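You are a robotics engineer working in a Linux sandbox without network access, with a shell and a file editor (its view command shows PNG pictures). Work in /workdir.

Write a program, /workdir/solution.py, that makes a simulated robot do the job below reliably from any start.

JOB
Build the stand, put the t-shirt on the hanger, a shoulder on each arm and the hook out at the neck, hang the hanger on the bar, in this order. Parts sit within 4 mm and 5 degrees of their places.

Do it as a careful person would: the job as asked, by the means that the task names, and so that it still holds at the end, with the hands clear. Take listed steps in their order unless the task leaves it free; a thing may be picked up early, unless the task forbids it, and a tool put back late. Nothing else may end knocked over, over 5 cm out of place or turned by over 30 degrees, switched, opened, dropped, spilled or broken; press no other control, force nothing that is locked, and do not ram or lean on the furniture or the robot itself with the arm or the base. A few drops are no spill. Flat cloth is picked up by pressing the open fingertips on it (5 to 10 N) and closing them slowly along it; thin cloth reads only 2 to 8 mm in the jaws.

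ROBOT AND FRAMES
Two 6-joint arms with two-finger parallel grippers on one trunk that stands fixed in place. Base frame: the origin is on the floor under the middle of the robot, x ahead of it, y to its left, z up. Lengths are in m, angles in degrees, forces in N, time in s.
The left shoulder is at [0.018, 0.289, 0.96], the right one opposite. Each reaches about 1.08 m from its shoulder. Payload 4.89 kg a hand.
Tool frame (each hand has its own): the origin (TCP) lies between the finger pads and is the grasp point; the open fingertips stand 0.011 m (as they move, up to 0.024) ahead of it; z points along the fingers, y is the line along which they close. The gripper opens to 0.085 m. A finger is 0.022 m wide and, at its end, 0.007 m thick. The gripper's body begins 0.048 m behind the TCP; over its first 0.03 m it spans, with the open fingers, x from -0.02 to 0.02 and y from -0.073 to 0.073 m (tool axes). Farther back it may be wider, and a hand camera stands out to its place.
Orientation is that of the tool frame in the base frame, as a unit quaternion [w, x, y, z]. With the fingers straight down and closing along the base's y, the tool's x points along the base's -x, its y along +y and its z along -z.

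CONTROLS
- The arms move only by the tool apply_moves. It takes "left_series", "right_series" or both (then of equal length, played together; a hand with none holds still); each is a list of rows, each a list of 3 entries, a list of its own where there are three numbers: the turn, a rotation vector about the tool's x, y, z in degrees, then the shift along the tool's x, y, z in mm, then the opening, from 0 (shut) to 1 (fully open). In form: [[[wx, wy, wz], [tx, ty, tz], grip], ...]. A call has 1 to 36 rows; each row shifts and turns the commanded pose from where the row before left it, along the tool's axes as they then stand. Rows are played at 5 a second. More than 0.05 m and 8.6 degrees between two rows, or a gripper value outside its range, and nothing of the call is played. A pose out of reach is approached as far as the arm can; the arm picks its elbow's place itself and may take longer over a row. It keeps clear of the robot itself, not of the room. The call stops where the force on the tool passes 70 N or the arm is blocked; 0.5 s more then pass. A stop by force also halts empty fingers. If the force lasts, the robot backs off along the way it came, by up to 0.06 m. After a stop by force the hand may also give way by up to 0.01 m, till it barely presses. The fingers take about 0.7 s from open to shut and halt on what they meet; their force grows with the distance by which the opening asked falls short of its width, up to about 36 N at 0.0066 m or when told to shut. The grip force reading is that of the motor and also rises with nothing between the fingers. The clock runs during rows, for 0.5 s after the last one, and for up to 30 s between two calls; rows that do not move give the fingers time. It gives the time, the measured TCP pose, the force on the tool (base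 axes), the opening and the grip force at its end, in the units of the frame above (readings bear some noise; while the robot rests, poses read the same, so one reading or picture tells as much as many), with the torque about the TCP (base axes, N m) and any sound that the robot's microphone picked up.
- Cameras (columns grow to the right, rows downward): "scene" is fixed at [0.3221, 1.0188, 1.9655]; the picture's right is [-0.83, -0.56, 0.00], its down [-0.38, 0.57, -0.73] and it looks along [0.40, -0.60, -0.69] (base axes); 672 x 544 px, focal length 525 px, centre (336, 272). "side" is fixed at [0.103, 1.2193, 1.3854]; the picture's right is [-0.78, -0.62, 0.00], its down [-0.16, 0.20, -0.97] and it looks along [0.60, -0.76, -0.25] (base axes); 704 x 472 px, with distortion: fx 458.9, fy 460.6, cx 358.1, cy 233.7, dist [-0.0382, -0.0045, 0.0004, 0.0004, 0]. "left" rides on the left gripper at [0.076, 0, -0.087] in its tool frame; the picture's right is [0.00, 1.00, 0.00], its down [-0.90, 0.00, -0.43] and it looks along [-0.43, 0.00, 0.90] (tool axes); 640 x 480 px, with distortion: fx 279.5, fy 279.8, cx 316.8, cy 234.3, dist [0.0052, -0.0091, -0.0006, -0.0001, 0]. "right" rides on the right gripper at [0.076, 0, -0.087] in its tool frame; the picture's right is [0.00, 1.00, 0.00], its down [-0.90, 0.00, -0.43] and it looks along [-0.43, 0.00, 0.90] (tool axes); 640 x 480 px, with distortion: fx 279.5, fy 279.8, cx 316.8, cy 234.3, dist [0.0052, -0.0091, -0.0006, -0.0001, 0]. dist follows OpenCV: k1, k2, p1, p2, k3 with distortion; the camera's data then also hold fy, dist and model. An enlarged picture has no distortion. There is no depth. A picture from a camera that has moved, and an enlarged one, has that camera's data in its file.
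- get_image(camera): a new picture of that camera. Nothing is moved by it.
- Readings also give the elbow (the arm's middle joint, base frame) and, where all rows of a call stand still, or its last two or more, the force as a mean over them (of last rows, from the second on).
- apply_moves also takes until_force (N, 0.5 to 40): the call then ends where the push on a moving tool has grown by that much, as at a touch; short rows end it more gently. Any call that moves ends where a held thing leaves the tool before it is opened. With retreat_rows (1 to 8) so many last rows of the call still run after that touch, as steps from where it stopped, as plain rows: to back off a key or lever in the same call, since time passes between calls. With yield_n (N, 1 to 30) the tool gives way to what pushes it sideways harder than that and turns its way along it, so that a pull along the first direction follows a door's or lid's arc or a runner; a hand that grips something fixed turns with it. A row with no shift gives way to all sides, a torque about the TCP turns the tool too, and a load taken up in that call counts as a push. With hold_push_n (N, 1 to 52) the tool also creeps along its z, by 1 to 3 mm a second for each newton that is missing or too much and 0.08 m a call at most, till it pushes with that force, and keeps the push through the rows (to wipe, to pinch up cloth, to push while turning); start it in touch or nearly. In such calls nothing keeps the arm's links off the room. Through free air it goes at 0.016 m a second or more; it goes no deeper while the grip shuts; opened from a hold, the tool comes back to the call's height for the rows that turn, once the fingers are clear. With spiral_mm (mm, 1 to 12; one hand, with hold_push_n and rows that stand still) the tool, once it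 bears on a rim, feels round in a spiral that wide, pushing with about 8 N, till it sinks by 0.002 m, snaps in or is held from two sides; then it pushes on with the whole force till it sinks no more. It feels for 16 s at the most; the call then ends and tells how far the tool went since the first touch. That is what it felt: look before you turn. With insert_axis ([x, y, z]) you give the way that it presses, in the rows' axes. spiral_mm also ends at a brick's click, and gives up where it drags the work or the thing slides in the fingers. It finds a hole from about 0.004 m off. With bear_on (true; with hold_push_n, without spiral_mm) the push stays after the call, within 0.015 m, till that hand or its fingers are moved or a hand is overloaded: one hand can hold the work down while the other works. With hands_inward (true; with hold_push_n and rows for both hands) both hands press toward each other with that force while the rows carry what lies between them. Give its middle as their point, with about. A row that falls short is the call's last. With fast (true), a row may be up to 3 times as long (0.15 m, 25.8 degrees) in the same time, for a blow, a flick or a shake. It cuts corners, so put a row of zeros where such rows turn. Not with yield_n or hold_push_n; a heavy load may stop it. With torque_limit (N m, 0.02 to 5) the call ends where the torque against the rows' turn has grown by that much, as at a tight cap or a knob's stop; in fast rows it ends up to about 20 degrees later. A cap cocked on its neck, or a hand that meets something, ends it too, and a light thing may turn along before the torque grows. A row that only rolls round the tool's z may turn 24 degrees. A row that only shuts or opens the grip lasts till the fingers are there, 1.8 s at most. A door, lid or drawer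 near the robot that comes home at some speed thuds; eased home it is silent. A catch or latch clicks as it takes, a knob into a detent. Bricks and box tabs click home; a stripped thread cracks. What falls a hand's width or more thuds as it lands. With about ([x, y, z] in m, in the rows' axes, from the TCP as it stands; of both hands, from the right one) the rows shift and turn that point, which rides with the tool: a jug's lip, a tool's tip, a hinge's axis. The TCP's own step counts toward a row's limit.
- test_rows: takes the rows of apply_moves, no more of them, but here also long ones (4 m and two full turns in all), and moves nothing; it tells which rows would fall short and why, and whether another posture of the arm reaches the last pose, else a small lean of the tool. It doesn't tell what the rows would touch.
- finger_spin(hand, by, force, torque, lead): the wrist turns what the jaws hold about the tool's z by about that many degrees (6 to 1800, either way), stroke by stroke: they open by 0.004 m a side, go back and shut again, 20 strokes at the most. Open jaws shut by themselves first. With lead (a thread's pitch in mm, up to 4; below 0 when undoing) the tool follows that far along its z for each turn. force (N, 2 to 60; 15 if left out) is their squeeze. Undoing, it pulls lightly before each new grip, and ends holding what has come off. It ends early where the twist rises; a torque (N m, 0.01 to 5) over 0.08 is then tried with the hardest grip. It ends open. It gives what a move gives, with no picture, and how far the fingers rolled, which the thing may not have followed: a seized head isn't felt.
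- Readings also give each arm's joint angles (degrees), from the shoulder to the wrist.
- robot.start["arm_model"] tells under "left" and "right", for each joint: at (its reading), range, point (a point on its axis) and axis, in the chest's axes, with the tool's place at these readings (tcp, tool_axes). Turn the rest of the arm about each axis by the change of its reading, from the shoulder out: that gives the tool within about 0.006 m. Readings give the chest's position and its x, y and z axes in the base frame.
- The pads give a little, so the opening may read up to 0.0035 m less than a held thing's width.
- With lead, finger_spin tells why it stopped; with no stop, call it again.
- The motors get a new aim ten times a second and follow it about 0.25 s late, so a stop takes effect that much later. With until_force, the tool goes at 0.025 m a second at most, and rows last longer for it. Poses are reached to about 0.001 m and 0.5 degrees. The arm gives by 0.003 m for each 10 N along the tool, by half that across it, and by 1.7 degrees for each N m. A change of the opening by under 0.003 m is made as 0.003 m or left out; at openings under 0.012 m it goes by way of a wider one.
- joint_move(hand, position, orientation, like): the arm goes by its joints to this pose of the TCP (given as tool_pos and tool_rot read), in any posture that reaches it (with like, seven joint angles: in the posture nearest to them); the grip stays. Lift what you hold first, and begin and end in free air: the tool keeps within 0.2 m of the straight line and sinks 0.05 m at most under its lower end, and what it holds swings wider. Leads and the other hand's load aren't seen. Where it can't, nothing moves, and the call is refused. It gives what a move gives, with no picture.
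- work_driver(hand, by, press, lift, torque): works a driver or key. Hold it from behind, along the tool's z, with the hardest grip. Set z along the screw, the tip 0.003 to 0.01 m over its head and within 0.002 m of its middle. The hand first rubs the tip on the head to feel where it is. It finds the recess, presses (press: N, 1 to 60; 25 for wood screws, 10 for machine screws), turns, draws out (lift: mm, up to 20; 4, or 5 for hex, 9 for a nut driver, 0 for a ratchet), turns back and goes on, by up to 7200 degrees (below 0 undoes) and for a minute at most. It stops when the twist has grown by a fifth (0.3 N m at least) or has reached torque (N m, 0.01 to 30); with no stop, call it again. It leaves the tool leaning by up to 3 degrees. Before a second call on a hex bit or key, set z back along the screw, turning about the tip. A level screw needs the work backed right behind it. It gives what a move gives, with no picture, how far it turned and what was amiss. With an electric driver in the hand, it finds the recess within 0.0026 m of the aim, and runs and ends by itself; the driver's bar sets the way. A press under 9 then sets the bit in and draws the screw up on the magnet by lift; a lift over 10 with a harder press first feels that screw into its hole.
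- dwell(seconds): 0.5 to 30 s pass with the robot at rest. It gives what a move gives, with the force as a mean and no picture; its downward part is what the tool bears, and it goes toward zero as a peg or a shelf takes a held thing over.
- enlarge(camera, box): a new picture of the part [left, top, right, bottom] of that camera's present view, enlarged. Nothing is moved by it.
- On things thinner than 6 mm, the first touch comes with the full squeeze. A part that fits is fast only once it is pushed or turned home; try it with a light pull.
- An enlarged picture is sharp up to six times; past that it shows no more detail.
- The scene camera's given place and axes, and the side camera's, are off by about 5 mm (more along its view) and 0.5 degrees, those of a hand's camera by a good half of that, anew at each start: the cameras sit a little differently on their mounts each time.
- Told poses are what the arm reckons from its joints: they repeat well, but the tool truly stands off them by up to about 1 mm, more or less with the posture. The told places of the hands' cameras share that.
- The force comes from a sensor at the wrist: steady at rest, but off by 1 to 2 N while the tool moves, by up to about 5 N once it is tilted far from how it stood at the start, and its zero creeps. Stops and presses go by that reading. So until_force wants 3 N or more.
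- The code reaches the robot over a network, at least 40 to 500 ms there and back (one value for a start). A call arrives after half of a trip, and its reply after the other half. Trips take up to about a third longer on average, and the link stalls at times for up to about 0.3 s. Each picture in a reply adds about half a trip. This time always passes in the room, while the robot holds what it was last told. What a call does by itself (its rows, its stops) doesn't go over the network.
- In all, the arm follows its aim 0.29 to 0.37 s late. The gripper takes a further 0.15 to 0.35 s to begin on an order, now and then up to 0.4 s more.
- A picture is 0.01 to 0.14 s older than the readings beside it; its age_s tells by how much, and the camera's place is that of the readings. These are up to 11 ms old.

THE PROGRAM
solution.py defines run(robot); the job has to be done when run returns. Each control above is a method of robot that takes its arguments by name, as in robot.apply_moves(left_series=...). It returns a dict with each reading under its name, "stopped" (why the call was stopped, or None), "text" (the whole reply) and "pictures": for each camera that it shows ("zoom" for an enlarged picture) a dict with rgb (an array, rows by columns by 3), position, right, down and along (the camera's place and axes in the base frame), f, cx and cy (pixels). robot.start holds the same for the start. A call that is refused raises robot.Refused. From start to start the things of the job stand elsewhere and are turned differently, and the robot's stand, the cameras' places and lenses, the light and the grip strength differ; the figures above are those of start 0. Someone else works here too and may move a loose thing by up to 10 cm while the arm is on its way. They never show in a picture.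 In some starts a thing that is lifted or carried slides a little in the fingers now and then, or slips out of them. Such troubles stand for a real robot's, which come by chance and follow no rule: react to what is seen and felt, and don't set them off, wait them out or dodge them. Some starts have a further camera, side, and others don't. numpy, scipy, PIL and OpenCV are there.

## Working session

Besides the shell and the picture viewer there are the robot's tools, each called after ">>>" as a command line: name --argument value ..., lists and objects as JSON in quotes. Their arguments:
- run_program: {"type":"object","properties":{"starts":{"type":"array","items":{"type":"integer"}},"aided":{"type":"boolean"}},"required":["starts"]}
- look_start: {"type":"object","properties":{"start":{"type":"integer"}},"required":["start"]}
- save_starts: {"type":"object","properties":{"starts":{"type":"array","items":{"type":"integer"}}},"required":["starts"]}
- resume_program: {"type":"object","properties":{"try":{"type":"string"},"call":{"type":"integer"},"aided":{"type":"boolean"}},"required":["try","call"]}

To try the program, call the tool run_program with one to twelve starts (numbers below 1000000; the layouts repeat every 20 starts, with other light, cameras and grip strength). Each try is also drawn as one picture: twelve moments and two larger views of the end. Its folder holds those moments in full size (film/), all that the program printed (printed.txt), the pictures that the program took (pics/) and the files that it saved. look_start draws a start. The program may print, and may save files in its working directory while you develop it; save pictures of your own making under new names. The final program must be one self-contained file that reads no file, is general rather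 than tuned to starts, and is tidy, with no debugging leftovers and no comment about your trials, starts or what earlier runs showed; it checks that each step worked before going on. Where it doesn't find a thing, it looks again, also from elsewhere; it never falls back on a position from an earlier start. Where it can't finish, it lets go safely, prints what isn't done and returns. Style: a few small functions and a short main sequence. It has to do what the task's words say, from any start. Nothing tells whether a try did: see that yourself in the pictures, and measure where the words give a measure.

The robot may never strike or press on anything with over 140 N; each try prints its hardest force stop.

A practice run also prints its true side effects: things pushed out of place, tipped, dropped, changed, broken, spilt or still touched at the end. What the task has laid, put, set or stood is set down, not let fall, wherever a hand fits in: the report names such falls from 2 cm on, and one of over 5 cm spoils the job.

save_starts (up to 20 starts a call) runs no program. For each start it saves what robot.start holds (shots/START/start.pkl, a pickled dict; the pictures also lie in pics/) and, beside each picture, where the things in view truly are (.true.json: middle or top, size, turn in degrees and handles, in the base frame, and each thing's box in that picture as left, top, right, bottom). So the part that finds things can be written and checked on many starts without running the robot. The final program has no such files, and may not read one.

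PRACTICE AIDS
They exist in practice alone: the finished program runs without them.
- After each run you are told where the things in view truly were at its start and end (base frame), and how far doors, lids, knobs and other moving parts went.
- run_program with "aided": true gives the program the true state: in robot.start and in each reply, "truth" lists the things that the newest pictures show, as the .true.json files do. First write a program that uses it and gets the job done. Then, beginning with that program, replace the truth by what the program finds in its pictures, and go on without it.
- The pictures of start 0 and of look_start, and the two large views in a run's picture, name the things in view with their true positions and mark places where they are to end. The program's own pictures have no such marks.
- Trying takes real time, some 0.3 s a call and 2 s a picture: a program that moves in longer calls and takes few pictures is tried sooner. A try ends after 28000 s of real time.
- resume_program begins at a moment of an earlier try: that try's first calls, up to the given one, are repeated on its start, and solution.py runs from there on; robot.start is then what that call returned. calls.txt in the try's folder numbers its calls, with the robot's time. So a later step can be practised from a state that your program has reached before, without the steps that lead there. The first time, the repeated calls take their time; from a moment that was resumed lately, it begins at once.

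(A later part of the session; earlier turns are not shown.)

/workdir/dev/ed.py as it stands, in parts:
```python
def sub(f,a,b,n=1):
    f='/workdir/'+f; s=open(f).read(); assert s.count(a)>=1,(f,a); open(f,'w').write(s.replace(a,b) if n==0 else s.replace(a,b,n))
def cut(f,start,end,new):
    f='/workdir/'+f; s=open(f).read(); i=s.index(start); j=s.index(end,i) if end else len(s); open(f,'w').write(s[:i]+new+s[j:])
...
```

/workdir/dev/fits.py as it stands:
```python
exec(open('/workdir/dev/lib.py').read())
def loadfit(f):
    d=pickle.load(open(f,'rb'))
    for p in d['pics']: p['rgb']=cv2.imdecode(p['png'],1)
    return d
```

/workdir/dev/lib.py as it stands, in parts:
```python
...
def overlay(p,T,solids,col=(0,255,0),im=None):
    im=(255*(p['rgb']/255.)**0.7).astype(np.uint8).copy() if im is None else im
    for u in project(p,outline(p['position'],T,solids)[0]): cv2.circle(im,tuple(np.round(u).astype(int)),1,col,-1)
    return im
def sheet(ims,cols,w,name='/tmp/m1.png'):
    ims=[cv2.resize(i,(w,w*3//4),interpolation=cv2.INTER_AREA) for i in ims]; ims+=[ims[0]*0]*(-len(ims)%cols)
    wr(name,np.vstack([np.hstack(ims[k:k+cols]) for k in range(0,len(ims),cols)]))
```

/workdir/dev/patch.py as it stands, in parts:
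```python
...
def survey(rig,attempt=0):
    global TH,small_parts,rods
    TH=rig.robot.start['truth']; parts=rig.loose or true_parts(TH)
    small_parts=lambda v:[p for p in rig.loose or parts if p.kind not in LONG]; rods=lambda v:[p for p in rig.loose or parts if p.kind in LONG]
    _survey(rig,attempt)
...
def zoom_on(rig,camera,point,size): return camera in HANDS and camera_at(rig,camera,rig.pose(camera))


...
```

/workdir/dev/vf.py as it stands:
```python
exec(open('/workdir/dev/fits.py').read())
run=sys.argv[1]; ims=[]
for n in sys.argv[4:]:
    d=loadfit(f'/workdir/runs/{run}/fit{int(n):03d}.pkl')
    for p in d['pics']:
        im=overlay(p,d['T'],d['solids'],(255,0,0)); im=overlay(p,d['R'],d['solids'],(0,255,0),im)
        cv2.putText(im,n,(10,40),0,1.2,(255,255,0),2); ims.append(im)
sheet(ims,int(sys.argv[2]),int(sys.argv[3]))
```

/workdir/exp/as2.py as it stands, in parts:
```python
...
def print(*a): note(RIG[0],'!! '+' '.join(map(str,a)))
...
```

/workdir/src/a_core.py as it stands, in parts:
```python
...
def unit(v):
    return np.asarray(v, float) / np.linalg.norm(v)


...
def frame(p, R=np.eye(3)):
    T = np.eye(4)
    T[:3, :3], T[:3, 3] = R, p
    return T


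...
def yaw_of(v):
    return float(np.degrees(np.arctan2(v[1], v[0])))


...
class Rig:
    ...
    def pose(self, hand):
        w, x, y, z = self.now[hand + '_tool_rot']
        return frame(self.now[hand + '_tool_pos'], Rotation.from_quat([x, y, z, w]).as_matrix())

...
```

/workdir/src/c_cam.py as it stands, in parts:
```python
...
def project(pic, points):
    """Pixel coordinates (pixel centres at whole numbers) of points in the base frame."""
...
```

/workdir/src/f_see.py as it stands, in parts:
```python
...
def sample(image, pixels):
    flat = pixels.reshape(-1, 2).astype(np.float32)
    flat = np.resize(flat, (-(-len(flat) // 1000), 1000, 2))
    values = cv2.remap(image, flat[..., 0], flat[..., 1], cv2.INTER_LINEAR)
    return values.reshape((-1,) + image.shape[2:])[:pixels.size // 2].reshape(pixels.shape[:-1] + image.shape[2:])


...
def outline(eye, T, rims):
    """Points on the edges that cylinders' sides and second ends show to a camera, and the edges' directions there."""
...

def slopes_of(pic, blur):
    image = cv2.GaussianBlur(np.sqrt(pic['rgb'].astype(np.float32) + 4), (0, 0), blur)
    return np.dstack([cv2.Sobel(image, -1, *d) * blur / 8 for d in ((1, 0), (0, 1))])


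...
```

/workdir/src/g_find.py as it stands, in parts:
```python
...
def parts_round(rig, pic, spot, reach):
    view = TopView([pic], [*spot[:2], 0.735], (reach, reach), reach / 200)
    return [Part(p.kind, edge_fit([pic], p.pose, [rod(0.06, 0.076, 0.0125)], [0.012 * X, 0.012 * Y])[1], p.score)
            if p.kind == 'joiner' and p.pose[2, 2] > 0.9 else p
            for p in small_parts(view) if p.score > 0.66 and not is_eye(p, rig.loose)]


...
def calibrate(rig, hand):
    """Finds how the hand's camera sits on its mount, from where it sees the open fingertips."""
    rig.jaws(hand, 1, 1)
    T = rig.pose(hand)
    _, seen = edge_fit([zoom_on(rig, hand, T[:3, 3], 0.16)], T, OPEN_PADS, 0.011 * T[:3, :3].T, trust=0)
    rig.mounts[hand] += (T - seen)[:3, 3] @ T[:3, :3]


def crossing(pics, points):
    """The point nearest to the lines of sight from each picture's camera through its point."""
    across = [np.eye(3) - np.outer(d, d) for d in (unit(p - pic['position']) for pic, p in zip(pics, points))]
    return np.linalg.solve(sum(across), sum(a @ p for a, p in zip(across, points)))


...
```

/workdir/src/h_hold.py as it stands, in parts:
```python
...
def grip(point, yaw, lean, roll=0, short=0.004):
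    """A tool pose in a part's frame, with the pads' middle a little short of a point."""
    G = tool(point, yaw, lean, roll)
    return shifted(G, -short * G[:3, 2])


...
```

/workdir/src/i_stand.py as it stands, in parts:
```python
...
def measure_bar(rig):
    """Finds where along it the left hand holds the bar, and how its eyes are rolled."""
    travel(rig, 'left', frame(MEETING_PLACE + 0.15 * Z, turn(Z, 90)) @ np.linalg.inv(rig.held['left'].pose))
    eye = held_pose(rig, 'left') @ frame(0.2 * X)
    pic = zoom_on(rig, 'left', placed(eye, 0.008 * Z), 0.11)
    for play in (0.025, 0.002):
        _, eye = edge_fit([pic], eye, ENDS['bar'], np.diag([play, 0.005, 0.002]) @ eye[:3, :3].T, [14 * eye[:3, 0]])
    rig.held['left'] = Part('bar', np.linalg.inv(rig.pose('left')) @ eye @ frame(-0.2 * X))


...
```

View /tmp/m1.png

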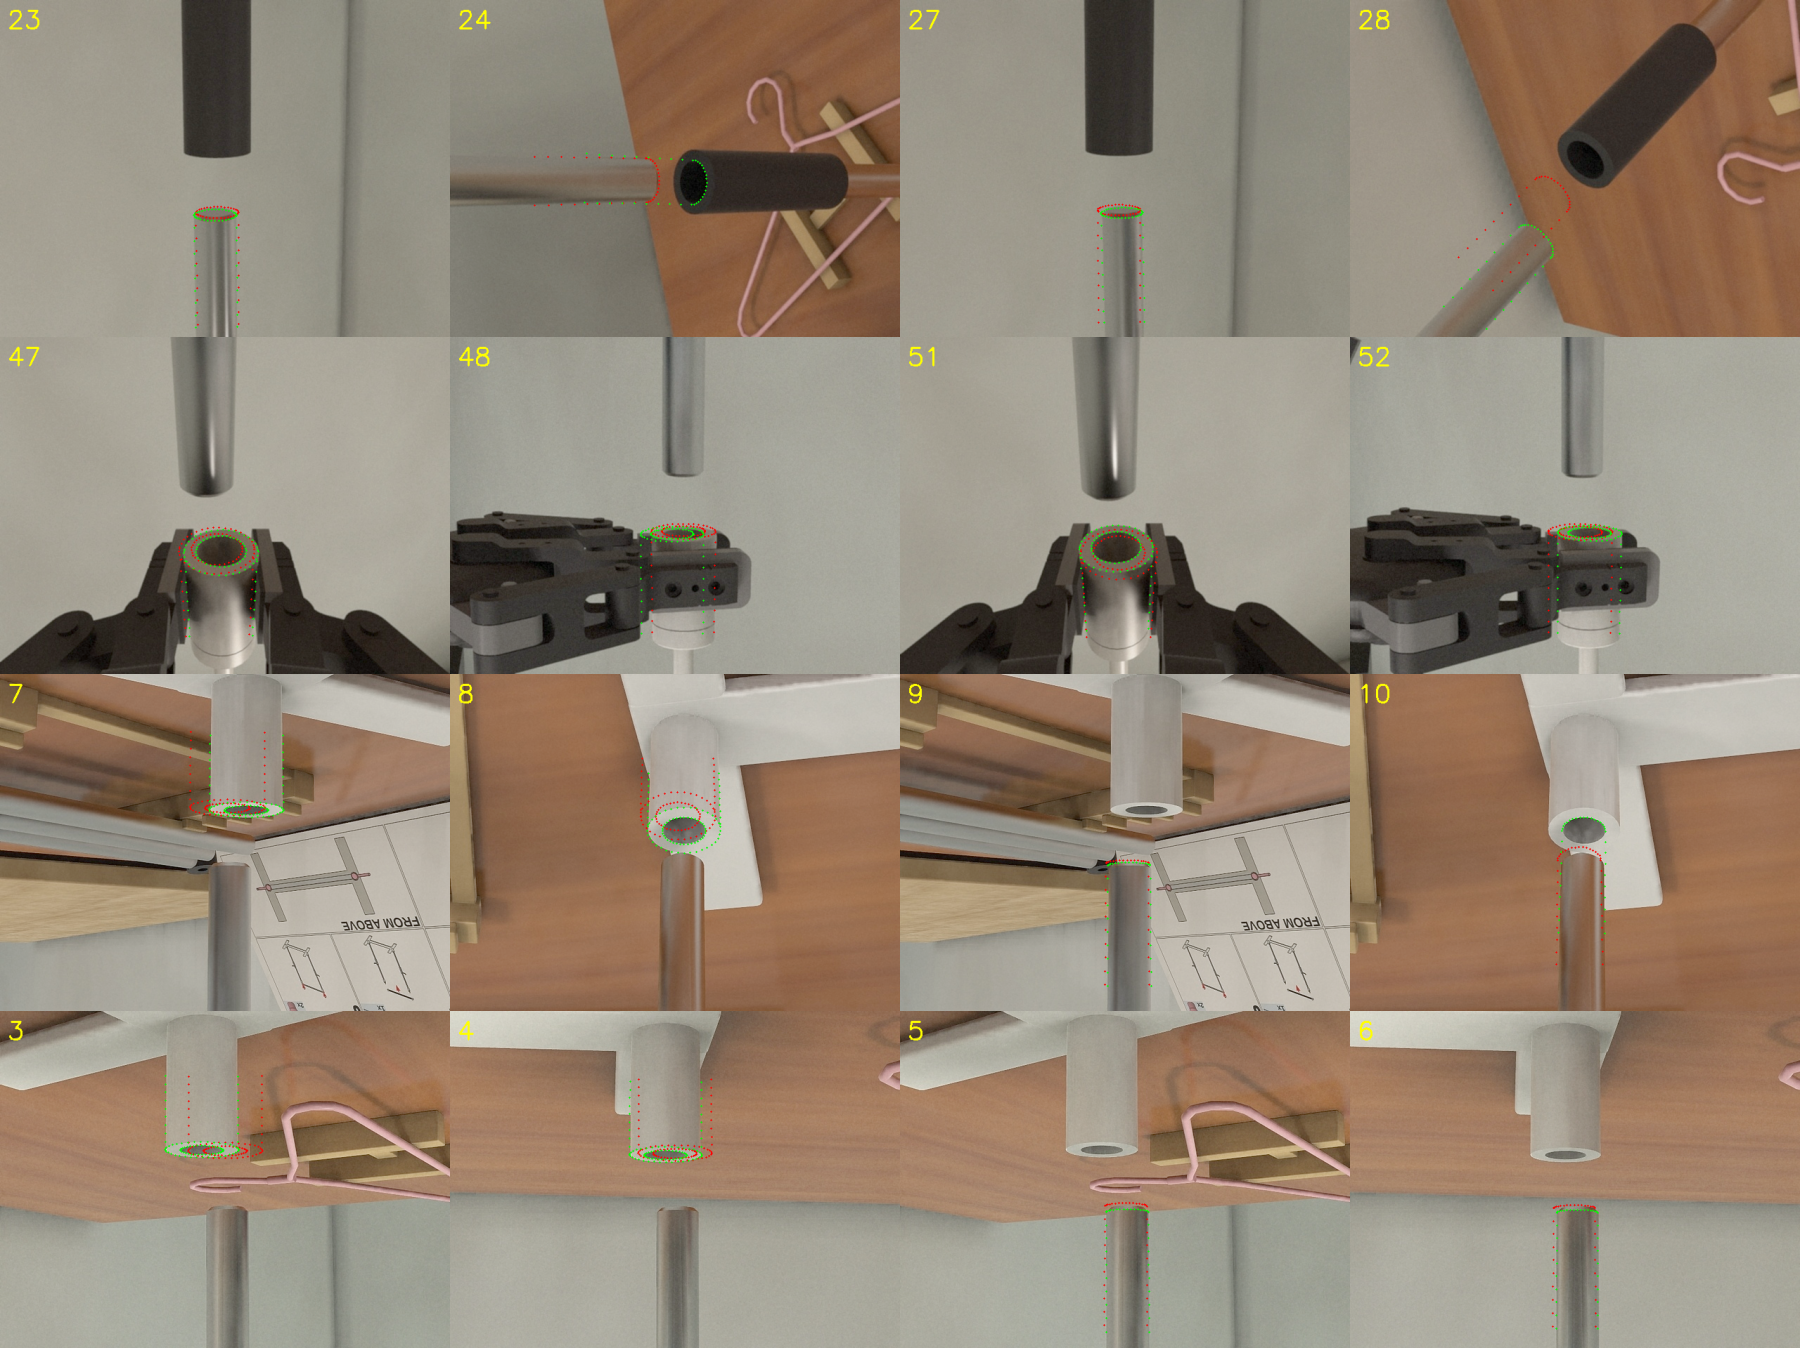

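```bash
cd /workdir && python3 dev/vf.py 024_start20 4 450 46 47 48 49 50 51 52 53 54 56 57 58 59 60 62 64; grep -n "" runs/024_start20/calls.txt | awk -F'[: ]+' '1' | sed -n '1,3p'; grep -E " 7[3-8][0-9]\.[0-9]" runs/024_start20/calls.txt | cut -c1-200 | head -50
```

```text
1:1 1.5 s apply_moves
2:2 1.6 s enlarge
3:3 2.8 s apply_moves
308 732.1 s apply_moves
309 732.2 s enlarge
310 735.6 s apply_moves
311 735.8 s enlarge
312 738.5 s apply_moves
313 738.7 s enlarge
314 740.3 s apply_moves
315 741.5 s apply_moves
316 744.6 s apply_moves
317 745.7 s apply_moves
318 747.7 s apply_moves
319 749.0 s apply_moves
320 750.6 s apply_moves
321 752.5 s apply_moves
322 754.0 s apply_moves
323 755.5 s apply_moves
324 757.5 s apply_moves
325 758.8 s apply_moves
326 760.1 s apply_moves
327 761.9 s apply_moves
328 763.2 s apply_moves
329 764.5 s apply_moves
330 766.3 s apply_moves
331 767.6 s apply_moves
332 770.9 s apply_moves
333 772.5 s apply_moves
334 773.8 s apply_moves
335 778.0 s apply_moves
336 782.7 s apply_moves
337 782.9 s get_image
338 786.8 s apply_moves
339 786.9 s get_image
340 788.7 s apply_moves
```

View /tmp/m1.png

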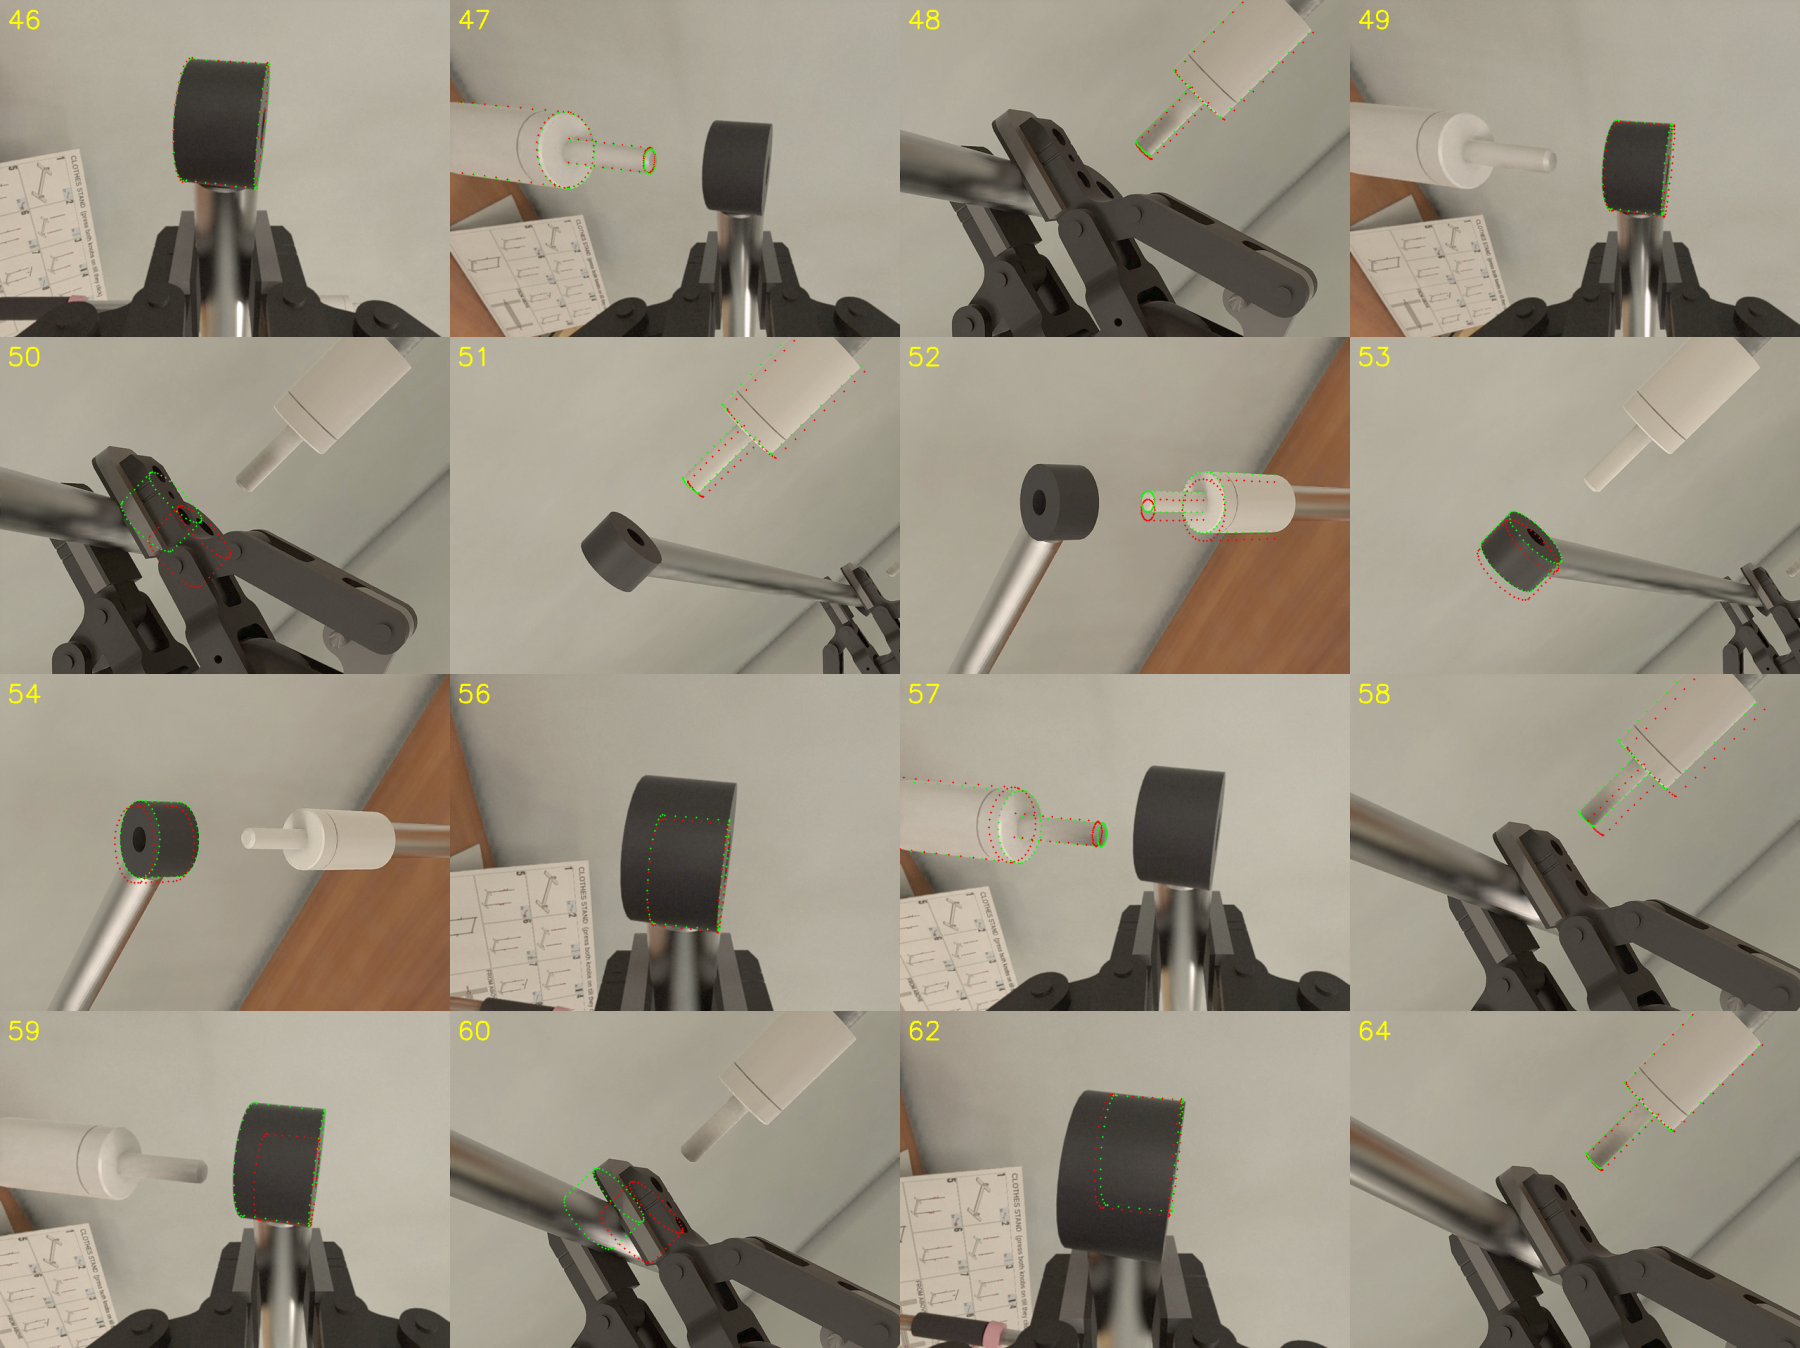

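```bash
cd /workdir
cat dev/lib.py | head -50; cat dev/ed.py
cat > dev/bench.py <<'E'
exec(open('/workdir/dev/fits.py').read())
import glob,re
def cases(runs):
    out=[]
    for r in runs:
        fs=sorted(glob.glob(f'/workdir/runs/{r}/fit*.pkl')); ds=[loadfit(f) for f in fs]; i=0
        while i<len(ds):
            d=ds[i]
            if len(d['turns']) and abs(np.linalg.norm(d['turns'][0])-5)<1e-6 and i+3<len(ds):
                kind=[v[0] for v in d['held'].values() if v][0]
                out.append(dict(run=r,n=i+1,kind=kind,pics=[ds[i]['pics'][0],ds[i+1]['pics'][0]],f=ds[i:i+4])); i+=4
            else: i+=1
    return out
C=cases(['024_start20','024_start24','024_start26','024_start59'])
E
cat > /tmp/b1.py <<'E'
exec(open('/workdir/dev/bench.py').read())
print(len(C))
for c in C:
    p=c['f'][0]['T'][:3,3]; d=[p-q['position'] for q in c['pics']]
    print(c['run'][-2:],c['n'],c['kind'],f"{p[2]:.2f}",[f"{np.linalg.norm(x):.2f} az{yaw_of(x):.0f} el{np.degrees(np.arcsin(unit(x)[2])):.0f}" for x in d],f"{np.degrees(np.arccos(unit(d[0])@unit(d[1]))):.0f}")
E
python3 /tmp/b1.py
```

```text
import glob
for f in sorted(glob.glob('/workdir/src/[a-y]_*.py')): exec(compile(open(f).read(),f,'exec'))
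import json, pickle, os, sys, time
np.set_printoptions(precision=4,suppress=True,linewidth=180)
def loadpic(path):
    p=json.load(open(path[:-4]+'.json')); p={k:(np.array(v) if isinstance(v,list) else v) for k,v in p.items()}
    p['rgb']=cv2.imread(path)[...,::-1].copy(); return p
def wr(name,im,gamma=1):
    im=np.asarray(im)
    if im.dtype==bool: im=im*255
    if gamma!=1: im=255*(im/255.)**gamma
    im=np.clip(im,0,255).astype(np.uint8)
    cv2.imwrite(name,im[...,::-1] if im.ndim==3 else im)
def ortho(pic,centre,size,z,px=0.0005,yaw=0):
    """top view: image up = +x (rotated by yaw), image left = +y"""
    nx,ny=int(size[0]/px),int(size[1]/px)
    i,j=np.mgrid[:nx,:ny]
    P=np.array([centre[0],centre[1],z])+((nx/2-i)*px)[...,None]*heading(yaw)+((ny/2-j)*px)[...,None]*heading(yaw+90)
    uv=project(pic,P).astype(np.float32)
    return cv2.remap(pic['rgb'],uv[...,0],uv[...,1],cv2.INTER_CUBIC)
def loadrun(path,hand=None):
    p=json.load(open(path[:-4]+'.json')); tr=p.pop('truth'); p={k:(np.array(v) if isinstance(v,list) else v) for k,v in p.items()}
    p['rgb']=cv2.imread(path)[...,::-1].copy(); p['truth']=tr
    k=int(np.argmin([np.linalg.norm(placed(T,LENS)-p['position']) for T in p['tools']])); p['tool']=p['tools'][k]; p['hand']=HANDS[k]
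    p['clear']=clear_of(p,carried(p['tool'],np.vstack([HAND_BALLS[[2,5,6,7]],finger_balls(p.get('gaps',[0.085]*2)[k])]))); return p
def tr(p,name): return [t for t in p['truth'] if t['name']==name]
NAMES={'joiner':'tube joiner','hook':'side hook','head':'post head','knob':'end knob','tube':'steel tube','bar':'top bar'}
def alltruth(pics):
    return list({(t['name'],tuple(t['centre'])):t for p in pics for t in p['truth']}.values())
def overlay(p,T,solids,col=(0,255,0),im=None):
    im=(255*(p['rgb']/255.)**0.7).astype(np.uint8).copy() if im is None else im
    for u in project(p,outline(p['position'],T,solids)[0]): cv2.circle(im,tuple(np.round(u).astype(int)),1,col,-1)
    return im
def sheet(ims,cols,w,name='/tmp/m1.png'):
    ims=[cv2.resize(i,(w,w*3//4),interpolation=cv2.INTER_AREA) for i in ims]; ims+=[ims[0]*0]*(-len(ims)%cols)
    wr(name,np.vstack([np.hstack(ims[k:k+cols]) for k in range(0,len(ims),cols)]))
def sub(f,a,b,n=1):
    f='/workdir/'+f; s=open(f).read(); assert s.count(a)>=1,(f,a); open(f,'w').write(s.replace(a,b) if n==0 else s.replace(a,b,n))
def cut(f,start,end,new):
    f='/workdir/'+f; s=open(f).read(); i=s.index(start); j=s.index(end,i) if end else len(s); open(f,'w').write(s[:i]+new+s[j:])
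A,B,C,D,E_,F,G,H,S,J=['src/'+n+'.py' for n in 'a_core b_kin c_cam d_plan e_parts f_see g_find h_hold i_stand j_shirt'.split()]
47
20 3 tube 0.78 ['0.30 az60 el-12', '0.30 az20 el-12'] 39
20 7 tube 0.78 ['0.30 az-59 el-12', '0.40 az-10 el-12'] 49
20 12 joiner 1.07 ['0.15 az-8 el-42', '0.29 az60 el10'] 81
20 17 joiner 1.07 ['0.15 az21 el-41', '0.30 az-60 el10'] 89
20 21 tube 1.11 ['0.29 az60 el10', '0.40 az40 el-39'] 52
20 25 tube 1.11 ['0.30 az-60 el10', '0.40 az-39 el-40'] 53
20 29 hook 1.41 ['0.10 az19 el-17', '0.29 az70 el10'] 57
20 33 hook 1.41 ['0.10 az-31 el-16', '0.30 az-70 el10'] 46
20 37 head 1.41 ['0.10 az-7 el23', '0.29 az60 el10'] 65
20 41 head 1.41 ['0.09 az22 el24', '0.30 az-59 el9'] 78
20 47 bar 1.44 ['0.09 az-34 el-27', '0.29 az60 el10'] 98
20 51 bar 1.44 ['0.29 az60 el10', '0.30 az40 el-40'] 53
20 57 bar 1.44 ['0.11 az-36 el-21', '0.29 az60 el9'] 99
20 63 bar 1.44 ['0.12 az-34 el-21', '0.29 az59 el10'] 97
20 69 bar 1.44 ['0.12 az-34 el-21', '0.29 az60 el10'] 97
24 3 tube 0.78 ['0.30 az59 el-12', '0.40 az10 el-11'] 49
24 7 tube 0.78 ['0.41 az-60 el-12', '0.41 az-10 el-11'] 49
24 12 joiner 1.07 ['0.16 az-9 el-40', '0.29 az59 el11'] 81
24 17 joiner 1.07 ['0.15 az17 el-40', '0.31 az-60 el10'] 86
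24 21 tube 1.11 ['0.29 az59 el11', '0.30 az71 el-39'] 52
24 25 tube 1.11 ['0.29 az60 el10', '0.40 az40 el-39'] 52
24 29 tube 1.11 ['0.31 az-60 el10', '0.42 az-39 el-39'] 53
24 33 hook 1.41 ['0.11 az25 el-15', '0.29 az70 el11'] 52
24 37 hook 1.41 ['0.10 az-26 el-17', '0.31 az-69 el10'] 50
24 41 head 1.41 ['0.11 az-9 el24', '0.29 az59 el11'] 66
24 45 head 1.41 ['0.09 az16 el26', '0.31 az-59 el10'] 73
24 49 head 1.41 ['0.09 az17 el28', '0.31 az-59 el10'] 73
24 55 bar 1.44 ['0.10 az-27 el-25', '0.29 az70 el10'] 100
24 59 bar 1.44 ['0.29 az60 el10', '0.30 az21 el-27'] 53
24 65 bar 1.44 ['0.12 az-25 el-20', '0.29 az60 el11'] 89
24 69 bar 1.44 ['0.29 az61 el11', '0.30 az21 el-27'] 53
26 3 tube 0.78 ['0.31 az60 el-12', '0.31 az10 el-12'] 49
26 7 tube 0.78 ['0.31 az60 el-12', '0.31 az10 el-12'] 48
26 11 tube 0.78 ['0.31 az-60 el-12', '0.41 az-20 el-12'] 39
26 15 tube 0.78 ['0.31 az-60 el-11', '0.41 az-20 el-11'] 39
26 20 joiner 1.07 ['0.16 az-18 el-40', '0.30 az60 el10'] 87
26 26 joiner 1.07 ['0.16 az9 el-40', '0.30 az-60 el11'] 81
26 30 tube 1.11 ['0.30 az60 el10', '0.31 az40 el-39'] 53
26 34 tube 1.11 ['0.30 az-60 el10', '0.41 az-41 el-39'] 53
26 38 hook 1.41 ['0.11 az31 el-14', '0.30 az69 el10'] 45
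59 3 tube 0.78 ['0.30 az60 el-12', '0.40 az10 el-11'] 49
59 7 tube 0.78 ['0.30 az-60 el-12', '0.41 az-10 el-39'] 52
59 11 tube 0.78 ['0.30 az-60 el-12', '0.41 az-10 el-40'] 52
59 15 tube 0.78 ['0.30 az-60 el-13', '0.40 az-20 el-12'] 39
59 21 joiner 1.07 ['0.15 az-18 el-42', '0.29 az60 el10'] 88
59 28 joiner 1.07 ['0.15 az10 el-41', '0.30 az-61 el9'] 82
59 32 tube 1.11 ['0.29 az59 el10', '0.30 az40 el-39'] 53
```

```bash
cd /workdir && cp -r src dev/src_024 && cat > /tmp/e.py <<'E'
exec(open('/workdir/dev/ed.py').read())
cut(F,'def slopes_of',None,'''def edge_scores(pic, pixels, along, blur):
    """For rows of outline points, the share that lie on an edge of their own direction."""
    image = cv2.GaussianBlur(np.sqrt(pic['rgb'].astype(np.float32) + 4), (0, 0), blur)
    du, dv = (sample(cv2.Sobel(image, -1, *d) * blur / 8, pixels) for d in ((1, 0), (0, 1)))
    across, askew = (np.linalg.norm(du * a[:, None] + dv * b[:, None], axis=-1) for a, b in ((along[:, 1], -along[:, 0]), along.T))
    edge = np.maximum(across - 1.5 * askew, 0)
    return (edge / (edge + 0.08)).mean(-1)


def lattice(counts, steps):
    return np.stack(np.meshgrid(*(np.arange(-n, n + 1) * s for n, s in zip(counts, steps)), indexing='ij'), -1)


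def edge_fit(pic, T, solids, shifts, turns=(), trust=0.01):
    """Moves a model within +-shifts and +-turns (rotation vectors) till it lies on the picture's edges.

    Returns the share of its outline that found an edge, and the pose."""
    ranges = np.array([np.r_[s, 0, 0, 0] for s in shifts] + [np.r_[0, 0, 0, np.radians(t)] for t in turns])
    points, directions = outline(pic['position'], T, solids)
    along = project(pic, points + 0.001 * directions) - project(pic, points)
    along /= np.linalg.norm(along, axis=1, keepdims=True)

    def seen(tries):
        motions = tries.reshape(-1, len(ranges)) @ ranges
        return project(pic, (points - T[:3, 3]) @ Rotation.from_rotvec(-motions[:, 3:]).as_matrix() + T[:3, 3] + motions[:, None, :3])

    def rate(tries):
        return edge_scores(pic, seen(tries), along, max(0.6 * step, 1.5)).reshape(tries.shape[:-1]) - trust * (tries ** 2).sum(-1)

    moves = seen(np.eye(len(ranges)) / 10) - project(pic, points)
    spans = 10 * np.abs(moves[..., 0] * along[:, 1] - moves[..., 1] * along[:, 0]).max(1)
    step = next(s for s in np.arange(3, 999, 0.5) if np.prod(2 * (spans // s) + 1) < 9000)
    tries = lattice(spans // step, step / spans)
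    scores = rate(tries)
    peaks = scores == ndimage.maximum_filter(scores, 3)
    best = tries[peaks][np.argsort(-scores[peaks])[:8]]
    while step > 0.4:
        step *= 0.7
        tries = best[:, None] + lattice([1] * len(spans), np.minimum(step / spans, 0.5)).reshape(-1, len(spans))
        scores = rate(tries)
        best = tries[np.arange(len(best)), scores.argmax(1)]
    motion = best[scores.max(1).argmax()] @ ranges
    return scores.max(), frame(T[:3, 3] + motion[:3], Rotation.from_rotvec(motion[3:]).as_matrix() @ T[:3, :3])
''')
sub(G,'edge_fit([pic], p.pose,','edge_fit(pic, p.pose,')
sub(G,'edge_fit([zoom_on(rig, hand, T[:3, 3], 0.16)],','edge_fit(zoom_on(rig, hand, T[:3, 3], 0.16),')
sub(S,'edge_fit([pic], eye','edge_fit(pic, eye')
E
python3 /tmp/e.py; grep -n "edge_fit\|slopes_of" src/*.py exp/sh14.py dev/patch.py | cut -c1-170
cat > /tmp/b2.py <<'E'
exec(open('/workdir/dev/bench.py').read())
def fit_round(pic,T,solids,spread):
    sight=unit(T[:3,3]-pic['position']); side=unit(np.cross(sight,Z)); axes=np.array([side,np.cross(side,sight),sight])
    return edge_fit(pic,T,solids,axes*np.linalg.norm(axes@spread.T,axis=1,keepdims=True),[5*sight],trust=0.02)
res=[]
for c in C:
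    line=f"{c['run'][-2:]} {c['n']:2d} {c['kind']:6s}"; t=time.time(); r=[]
    for k in (0,2):
        f=c['f'][k]; T=f['T']
        old=crossing(c['pics'],[c['f'][k+j]['R'][:3,3] for j in (0,1)])
        fits=[fit_round(p,T,f['solids'],np.array(f['shifts'])) for p in c['pics']]
        new=crossing(c['pics'],[P[:3,3] for s,P in fits]); r.append((fits,new))
        line+=f" | {fits[0][0]:.2f} {fits[1][0]:.2f} d{np.linalg.norm(new-old)*1000:4.1f} depth "+' '.join(f"{(P[:3,3]-new)@unit(new-p['position'])*1000:5.1f}" for p,(s,P) in zip(c['pics'],fits))
    d1=(r[1][0][0][1]-r[0][0][0][1])[:3,3]-(r[1][1]-r[0][1])
    print(line,'own-only',(d1*1000).round(1),f'{time.time()-t:.1f}s')
E
python3 /tmp/b2.py
```

```text
src/f_see.py:184:def edge_fit(pic, T, solids, shifts, turns=(), trust=0.01):
src/g_find.py:100:    return [Part(p.kind, edge_fit(pic, p.pose, [rod(0.06, 0.076, 0.0125)], [0.012 * X, 0.012 * Y])[1], p.score)
src/g_find.py:125:    _, seen = edge_fit(zoom_on(rig, hand, T[:3, 3], 0.16), T, OPEN_PADS, 0.011 * T[:3, :3].T, trust=0)
src/g_find.py:137:    fits = [edge_fit([pic], T, solids, np.diag(play), [5 * unit(T[:3, 3] - pic['position'])], trust=0.02) for pic in pics]
src/i_stand.py:242:        _, eye = edge_fit(pic, eye, ENDS['bar'], np.diag([play, 0.005, 0.002]) @ eye[:3, :3].T, [14 * eye[:3, 0]])
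src/j_shirt.py:146:    score, P = edge_fit([pic], part.pose, SOLIDS['hanger'], [0.02 * X, 0.02 * Y], [6 * Z])
src/j_shirt.py:160:        score, P = edge_fit(pics, P, SOLIDS['hanger'], [0.002 * x, 0.005 * z], [play * y])
src/j_shirt.py:162:        score, P = edge_fit(pics, P, SOLIDS['hanger'], [0.002 * y, 0.002 * z], [2 * x, play * y, 2 * z])
dev/patch.py:28:def edge_fit(pics,T,*a,**k): return 1,T
20  3 tube   | 0.91 0.92 d 0.3 depth   7.2   3.5 | 0.75 0.73 d 1.5 depth   1.0   5.8 own-only [-3.  -5.3  1.6] 0.4s
20  7 tube   | 0.93 0.88 d 0.1 depth   4.3   4.5 | 0.83 0.86 d 1.5 depth   7.9   0.5 own-only [ 1.9 -3.2 -0.4] 0.3s
20 12 joiner | 0.89 0.82 d 0.2 depth  -2.1  14.0 | 0.97 0.85 d 0.2 depth  -0.6   3.2 own-only [ 1.2 -0.3 -0.8] 0.4s
20 17 joiner | 0.86 0.78 d 0.6 depth   0.6  10.7 | 0.96 0.88 d 0.2 depth   0.1   4.1 own-only [-0.1  0.   0.5] 0.3s
20 21 tube   | 0.97 0.89 d 0.1 depth   1.4   2.6 | 0.77 0.80 d 0.8 depth   0.1   2.2 own-only [-0.5 -1.2 -0.1] 0.4s
20 25 tube   | 0.97 0.92 d 0.1 depth   2.0   6.4 | 0.76 0.96 d 0.4 depth  -0.9   3.9 own-only [-1.2  2.7 -0.5] 0.3s
20 29 hook   | 0.65 0.68 d 0.1 depth  14.6  19.6 | 0.71 0.73 d 0.4 depth  10.1   7.6 own-only [-4.6 -1.1  2.7] 0.4s
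20 33 hook   | 0.70 0.87 d 1.0 depth  19.7   7.1 | 0.70 0.78 d 0.5 depth  12.6  14.0 own-only [-5.7  3.2  4.9] 0.5s
20 37 head   | 0.77 0.76 d 0.8 depth  -4.0  28.2 | 0.86 0.80 d 0.2 depth   0.2   4.9 own-only [ 3.7 -0.3  1.5] 0.5s
20 41 head   | 0.77 0.86 d 2.2 depth  30.4  39.1 | 0.89 0.77 d 0.1 depth  -0.7   5.2 own-only [-26.8  -9.3 -12.5] 0.5s
20 47 bar    | 0.60 0.70 d 0.2 depth  -1.4   9.9 | 0.88 0.39 d34.4 depth  19.1  14.9 own-only [16.4 -9.9 -8. ] 0.8s
20 51 bar    | 0.66 0.84 d 0.3 depth   3.1   3.2 | 0.92 0.92 d 0.1 depth   2.4   1.2 own-only [-0.6 -0.5 -0. ] 0.7s
20 57 bar    | 0.66 0.67 d 0.3 depth  -1.1   3.4 | 0.89 0.39 d14.3 depth -22.8 -27.1 own-only [-17.7  13.8  -2.2] 0.7s
20 63 bar    | 0.61 0.71 d 0.1 depth  -0.3   6.5 | 0.84 0.45 d13.7 depth -28.0   7.9 own-only [-21.7  17.4   2.2] 0.7s
20 69 bar    | 0.57 0.69 d 0.3 depth  -1.8  11.9 | 0.82 0.41 d16.5 depth -24.2  14.8 own-only [-17.6  14.2   1.3] 0.7s
24  3 tube   | 0.89 0.89 d 0.1 depth   7.8   5.4 | 0.74 0.76 d 4.7 depth  -1.1   1.5 own-only [-4.9 -7.9 -2.1] 0.3s
24  7 tube   | 0.92 0.87 d 0.1 depth   8.0   2.6 | 0.81 0.77 d 0.8 depth   7.7  13.2 own-only [-0.1  0.1  0.6] 0.3s
24 12 joiner | 0.85 0.76 d 0.1 depth   3.2   5.1 | 0.97 0.85 d 0.0 depth  -0.3   1.3 own-only [-2.4  0.1  2.8] 0.3s
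24 17 joiner | 0.81 0.80 d 0.3 depth  -0.7   1.7 | 0.96 0.89 d 0.1 depth   0.2   5.1 own-only [ 0.8  0.2 -0.6] 0.4s
24 21 tube   | 0.97 0.89 d 0.1 depth   3.1   6.0 | 0.78 0.71 d20.8 depth  -1.2   2.8 own-only [-2.4 -3.5 -0.9] 0.4s
24 25 tube   | 0.97 0.90 d 0.1 depth   1.4   5.7 | 0.76 0.39 d 6.2 depth  -0.2  -5.8 own-only [-0.1 -1.8 -0. ] 0.3s
24 29 tube   | 0.97 0.92 d 0.2 depth   3.8   5.0 | 0.72 0.94 d 0.2 depth  -0.5   8.2 own-only [-2.2  3.6 -0.8] 0.4s
24 33 hook   | 0.64 0.64 d 2.7 depth   1.9  13.9 | 0.73 0.76 d 0.6 depth  10.3  12.3 own-only [8.1 3.3 1. ] 0.4s
24 37 hook   | 0.68 0.84 d 1.1 depth  17.7   5.4 | 0.66 0.73 d 0.9 depth   8.2   7.3 own-only [-7.6  4.2  4.8] 0.4s
24 41 head   | 0.91 0.80 d 0.3 depth  -1.3  51.6 | 0.84 0.79 d 0.3 depth   2.8  12.9 own-only [ 3.4 -0.5  2.3] 0.4s
24 45 head   | 0.93 0.80 d 0.7 depth  -0.2  24.9 | 0.89 0.75 d 4.4 depth  -0.3  -0.8 own-only [-0.3 -0.1  0.4] 0.4s
24 49 head   | 0.93 0.80 d 0.8 depth  -0.1  32.6 | 0.88 0.79 d 0.3 depth  -0.8   2.3 own-only [-0.8 -0.2  0.1] 0.4s
24 55 bar    | 0.68 0.74 d 0.5 depth   1.5   6.3 | 0.88 0.38 d44.8 depth  18.8   8.0 own-only [15.2 -6.6 -7. ] 0.6s
24 59 bar    | 0.77 0.74 d 0.3 depth   5.9   6.3 | 0.89 0.87 d 0.3 depth   2.6   1.2 own-only [-1.6 -3.  -0.3] 0.6s
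24 65 bar    | 0.56 0.70 d 0.6 depth   8.4   3.3 | 0.84 0.40 d13.9 depth -30.7  -6.8 own-only [-33.6  18.3   6.9] 0.6s
24 69 bar    | 0.71 0.77 d 1.6 depth  -0.0   5.4 | 0.11 0.41 d 0.5 depth  -1.2  42.2 own-only [-5.2  3.9 -7.8] 0.7s
26  3 tube   | 0.91 0.88 d 0.1 depth   3.0   2.0 | 0.78 0.74 d 2.5 depth  -0.3  -0.5 own-only [-1.3 -2.6  3.1] 0.3s
26  7 tube   | 0.91 0.88 d 0.2 depth   3.2   3.3 | 0.77 0.74 d 7.0 depth  -3.3  -0.9 own-only [-3.6 -5.7 -1. ] 0.3s
26 11 tube   | 0.92 0.82 d 0.6 depth   4.2   9.7 | 0.79 0.84 d 1.0 depth  15.7  16.2 own-only [ 5.5 -9.9 -1.4] 0.3s
26 15 tube   | 0.92 0.83 d 0.4 depth   5.4   6.2 | 0.87 0.86 d 0.4 depth   9.3   3.4 own-only [ 1.9 -3.4 -0.1] 0.3s
26 20 joiner | 0.89 0.78 d 0.8 depth  -0.9  24.5 | 0.96 0.85 d 0.2 depth   0.5   3.1 own-only [ 1.5 -0.7 -0.3] 0.3s
26 26 joiner | 0.86 0.80 d 0.3 depth   2.7   9.8 | 0.97 0.89 d 0.1 depth  -2.4   6.5 own-only [-3.7 -0.3  3.5] 0.3s
26 30 tube   | 0.97 0.91 d 0.1 depth   2.2   1.9 | 0.75 0.84 d 0.3 depth  -1.3   3.7 own-only [-1.7 -3.  -0.7] 0.3s
26 34 tube   | 0.96 0.92 d 0.2 depth   3.0   7.6 | 0.73 0.95 d 0.1 depth   0.9   1.1 own-only [-0.8  1.9 -0.2] 0.3s
26 38 hook   | 0.62 0.63 d22.5 depth   6.0  18.7 | 0.72 0.80 d 0.8 depth   9.9  13.2 own-only [4.1 1.7 2.4] 0.3s
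59  3 tube   | 0.89 0.86 d 0.2 depth   7.6   3.0 | 0.68 0.71 d 0.7 depth   6.0  12.7 own-only [-0.8 -1.3  1.2] 0.3s
59  7 tube   | 0.94 0.82 d 0.2 depth   4.3  -0.1 | 0.80 0.88 d 8.4 depth   3.3   2.3 own-only [-0.6  0.7  0.3] 0.3s
59 11 tube   | 0.93 0.82 d 0.4 depth   3.4   0.2 | 0.81 0.87 d 8.8 depth   2.8   4.7 own-only [-0.2  0.5  0.5] 0.3s
59 15 tube   | 0.93 0.81 d 0.2 depth   1.2   1.3 | 0.67 0.85 d 0.4 depth  -6.8   7.0 own-only [-4.   6.8  1.5] 0.3s
59 21 joiner | 0.91 0.76 d 0.9 depth   2.4  29.2 | 0.96 0.85 d 0.3 depth  -0.6   2.0 own-only [-1.8  0.3  2.6] 0.3s
59 28 joiner | 0.87 0.82 d 0.7 depth   0.0   9.8 | 0.95 0.89 d 0.1 depth   1.3   3.5 own-only [ 1.5  0.5 -0.2] 0.4s
59 32 tube   | 0.96 0.87 d 0.2 depth   3.5   7.3 | 0.78 0.79 d 0.4 depth   2.7   4.4 own-only [-0.6 -0.6  0. ] 0.4s
```

```bash
cd /workdir && cat > /tmp/b3.py <<'E'
exec(open('/tmp/b2.py').read().split('res=[]')[0])
ims=[]
for r,n,k in [('20',29,0),('24',3,2),('26',3,2),('26',7,2),('20',41,0),('24',33,0),('20',33,0),('20',33,2)]:
    c=[c for c in C if c['run'][-2:]==r and c['n']==n][0]; f=c['f'][k]
    for j,p in enumerate(c['pics']):
        s,P=fit_round(p,f['T'],f['solids'],np.array(f['shifts']))
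        im=overlay(p,c['f'][k+j]['R'],f['solids'],(255,0,0)); im=overlay(p,P,f['solids'],(0,255,0),im)
        u=project(p,f['T'][:3,3]); h=int(0.03*p['f']/np.linalg.norm(f['T'][:3,3]-p['position']))
        im=cv2.getRectSubPix(im,(h*8//3,h*2),tuple(u)); cv2.putText(im,f'{r} {n}',(5,20),0,0.6,(255,255,0),1); ims.append(im)
sheet(ims,4,450)
E
python3 /tmp/b3.py
```

```text
(no output)
```

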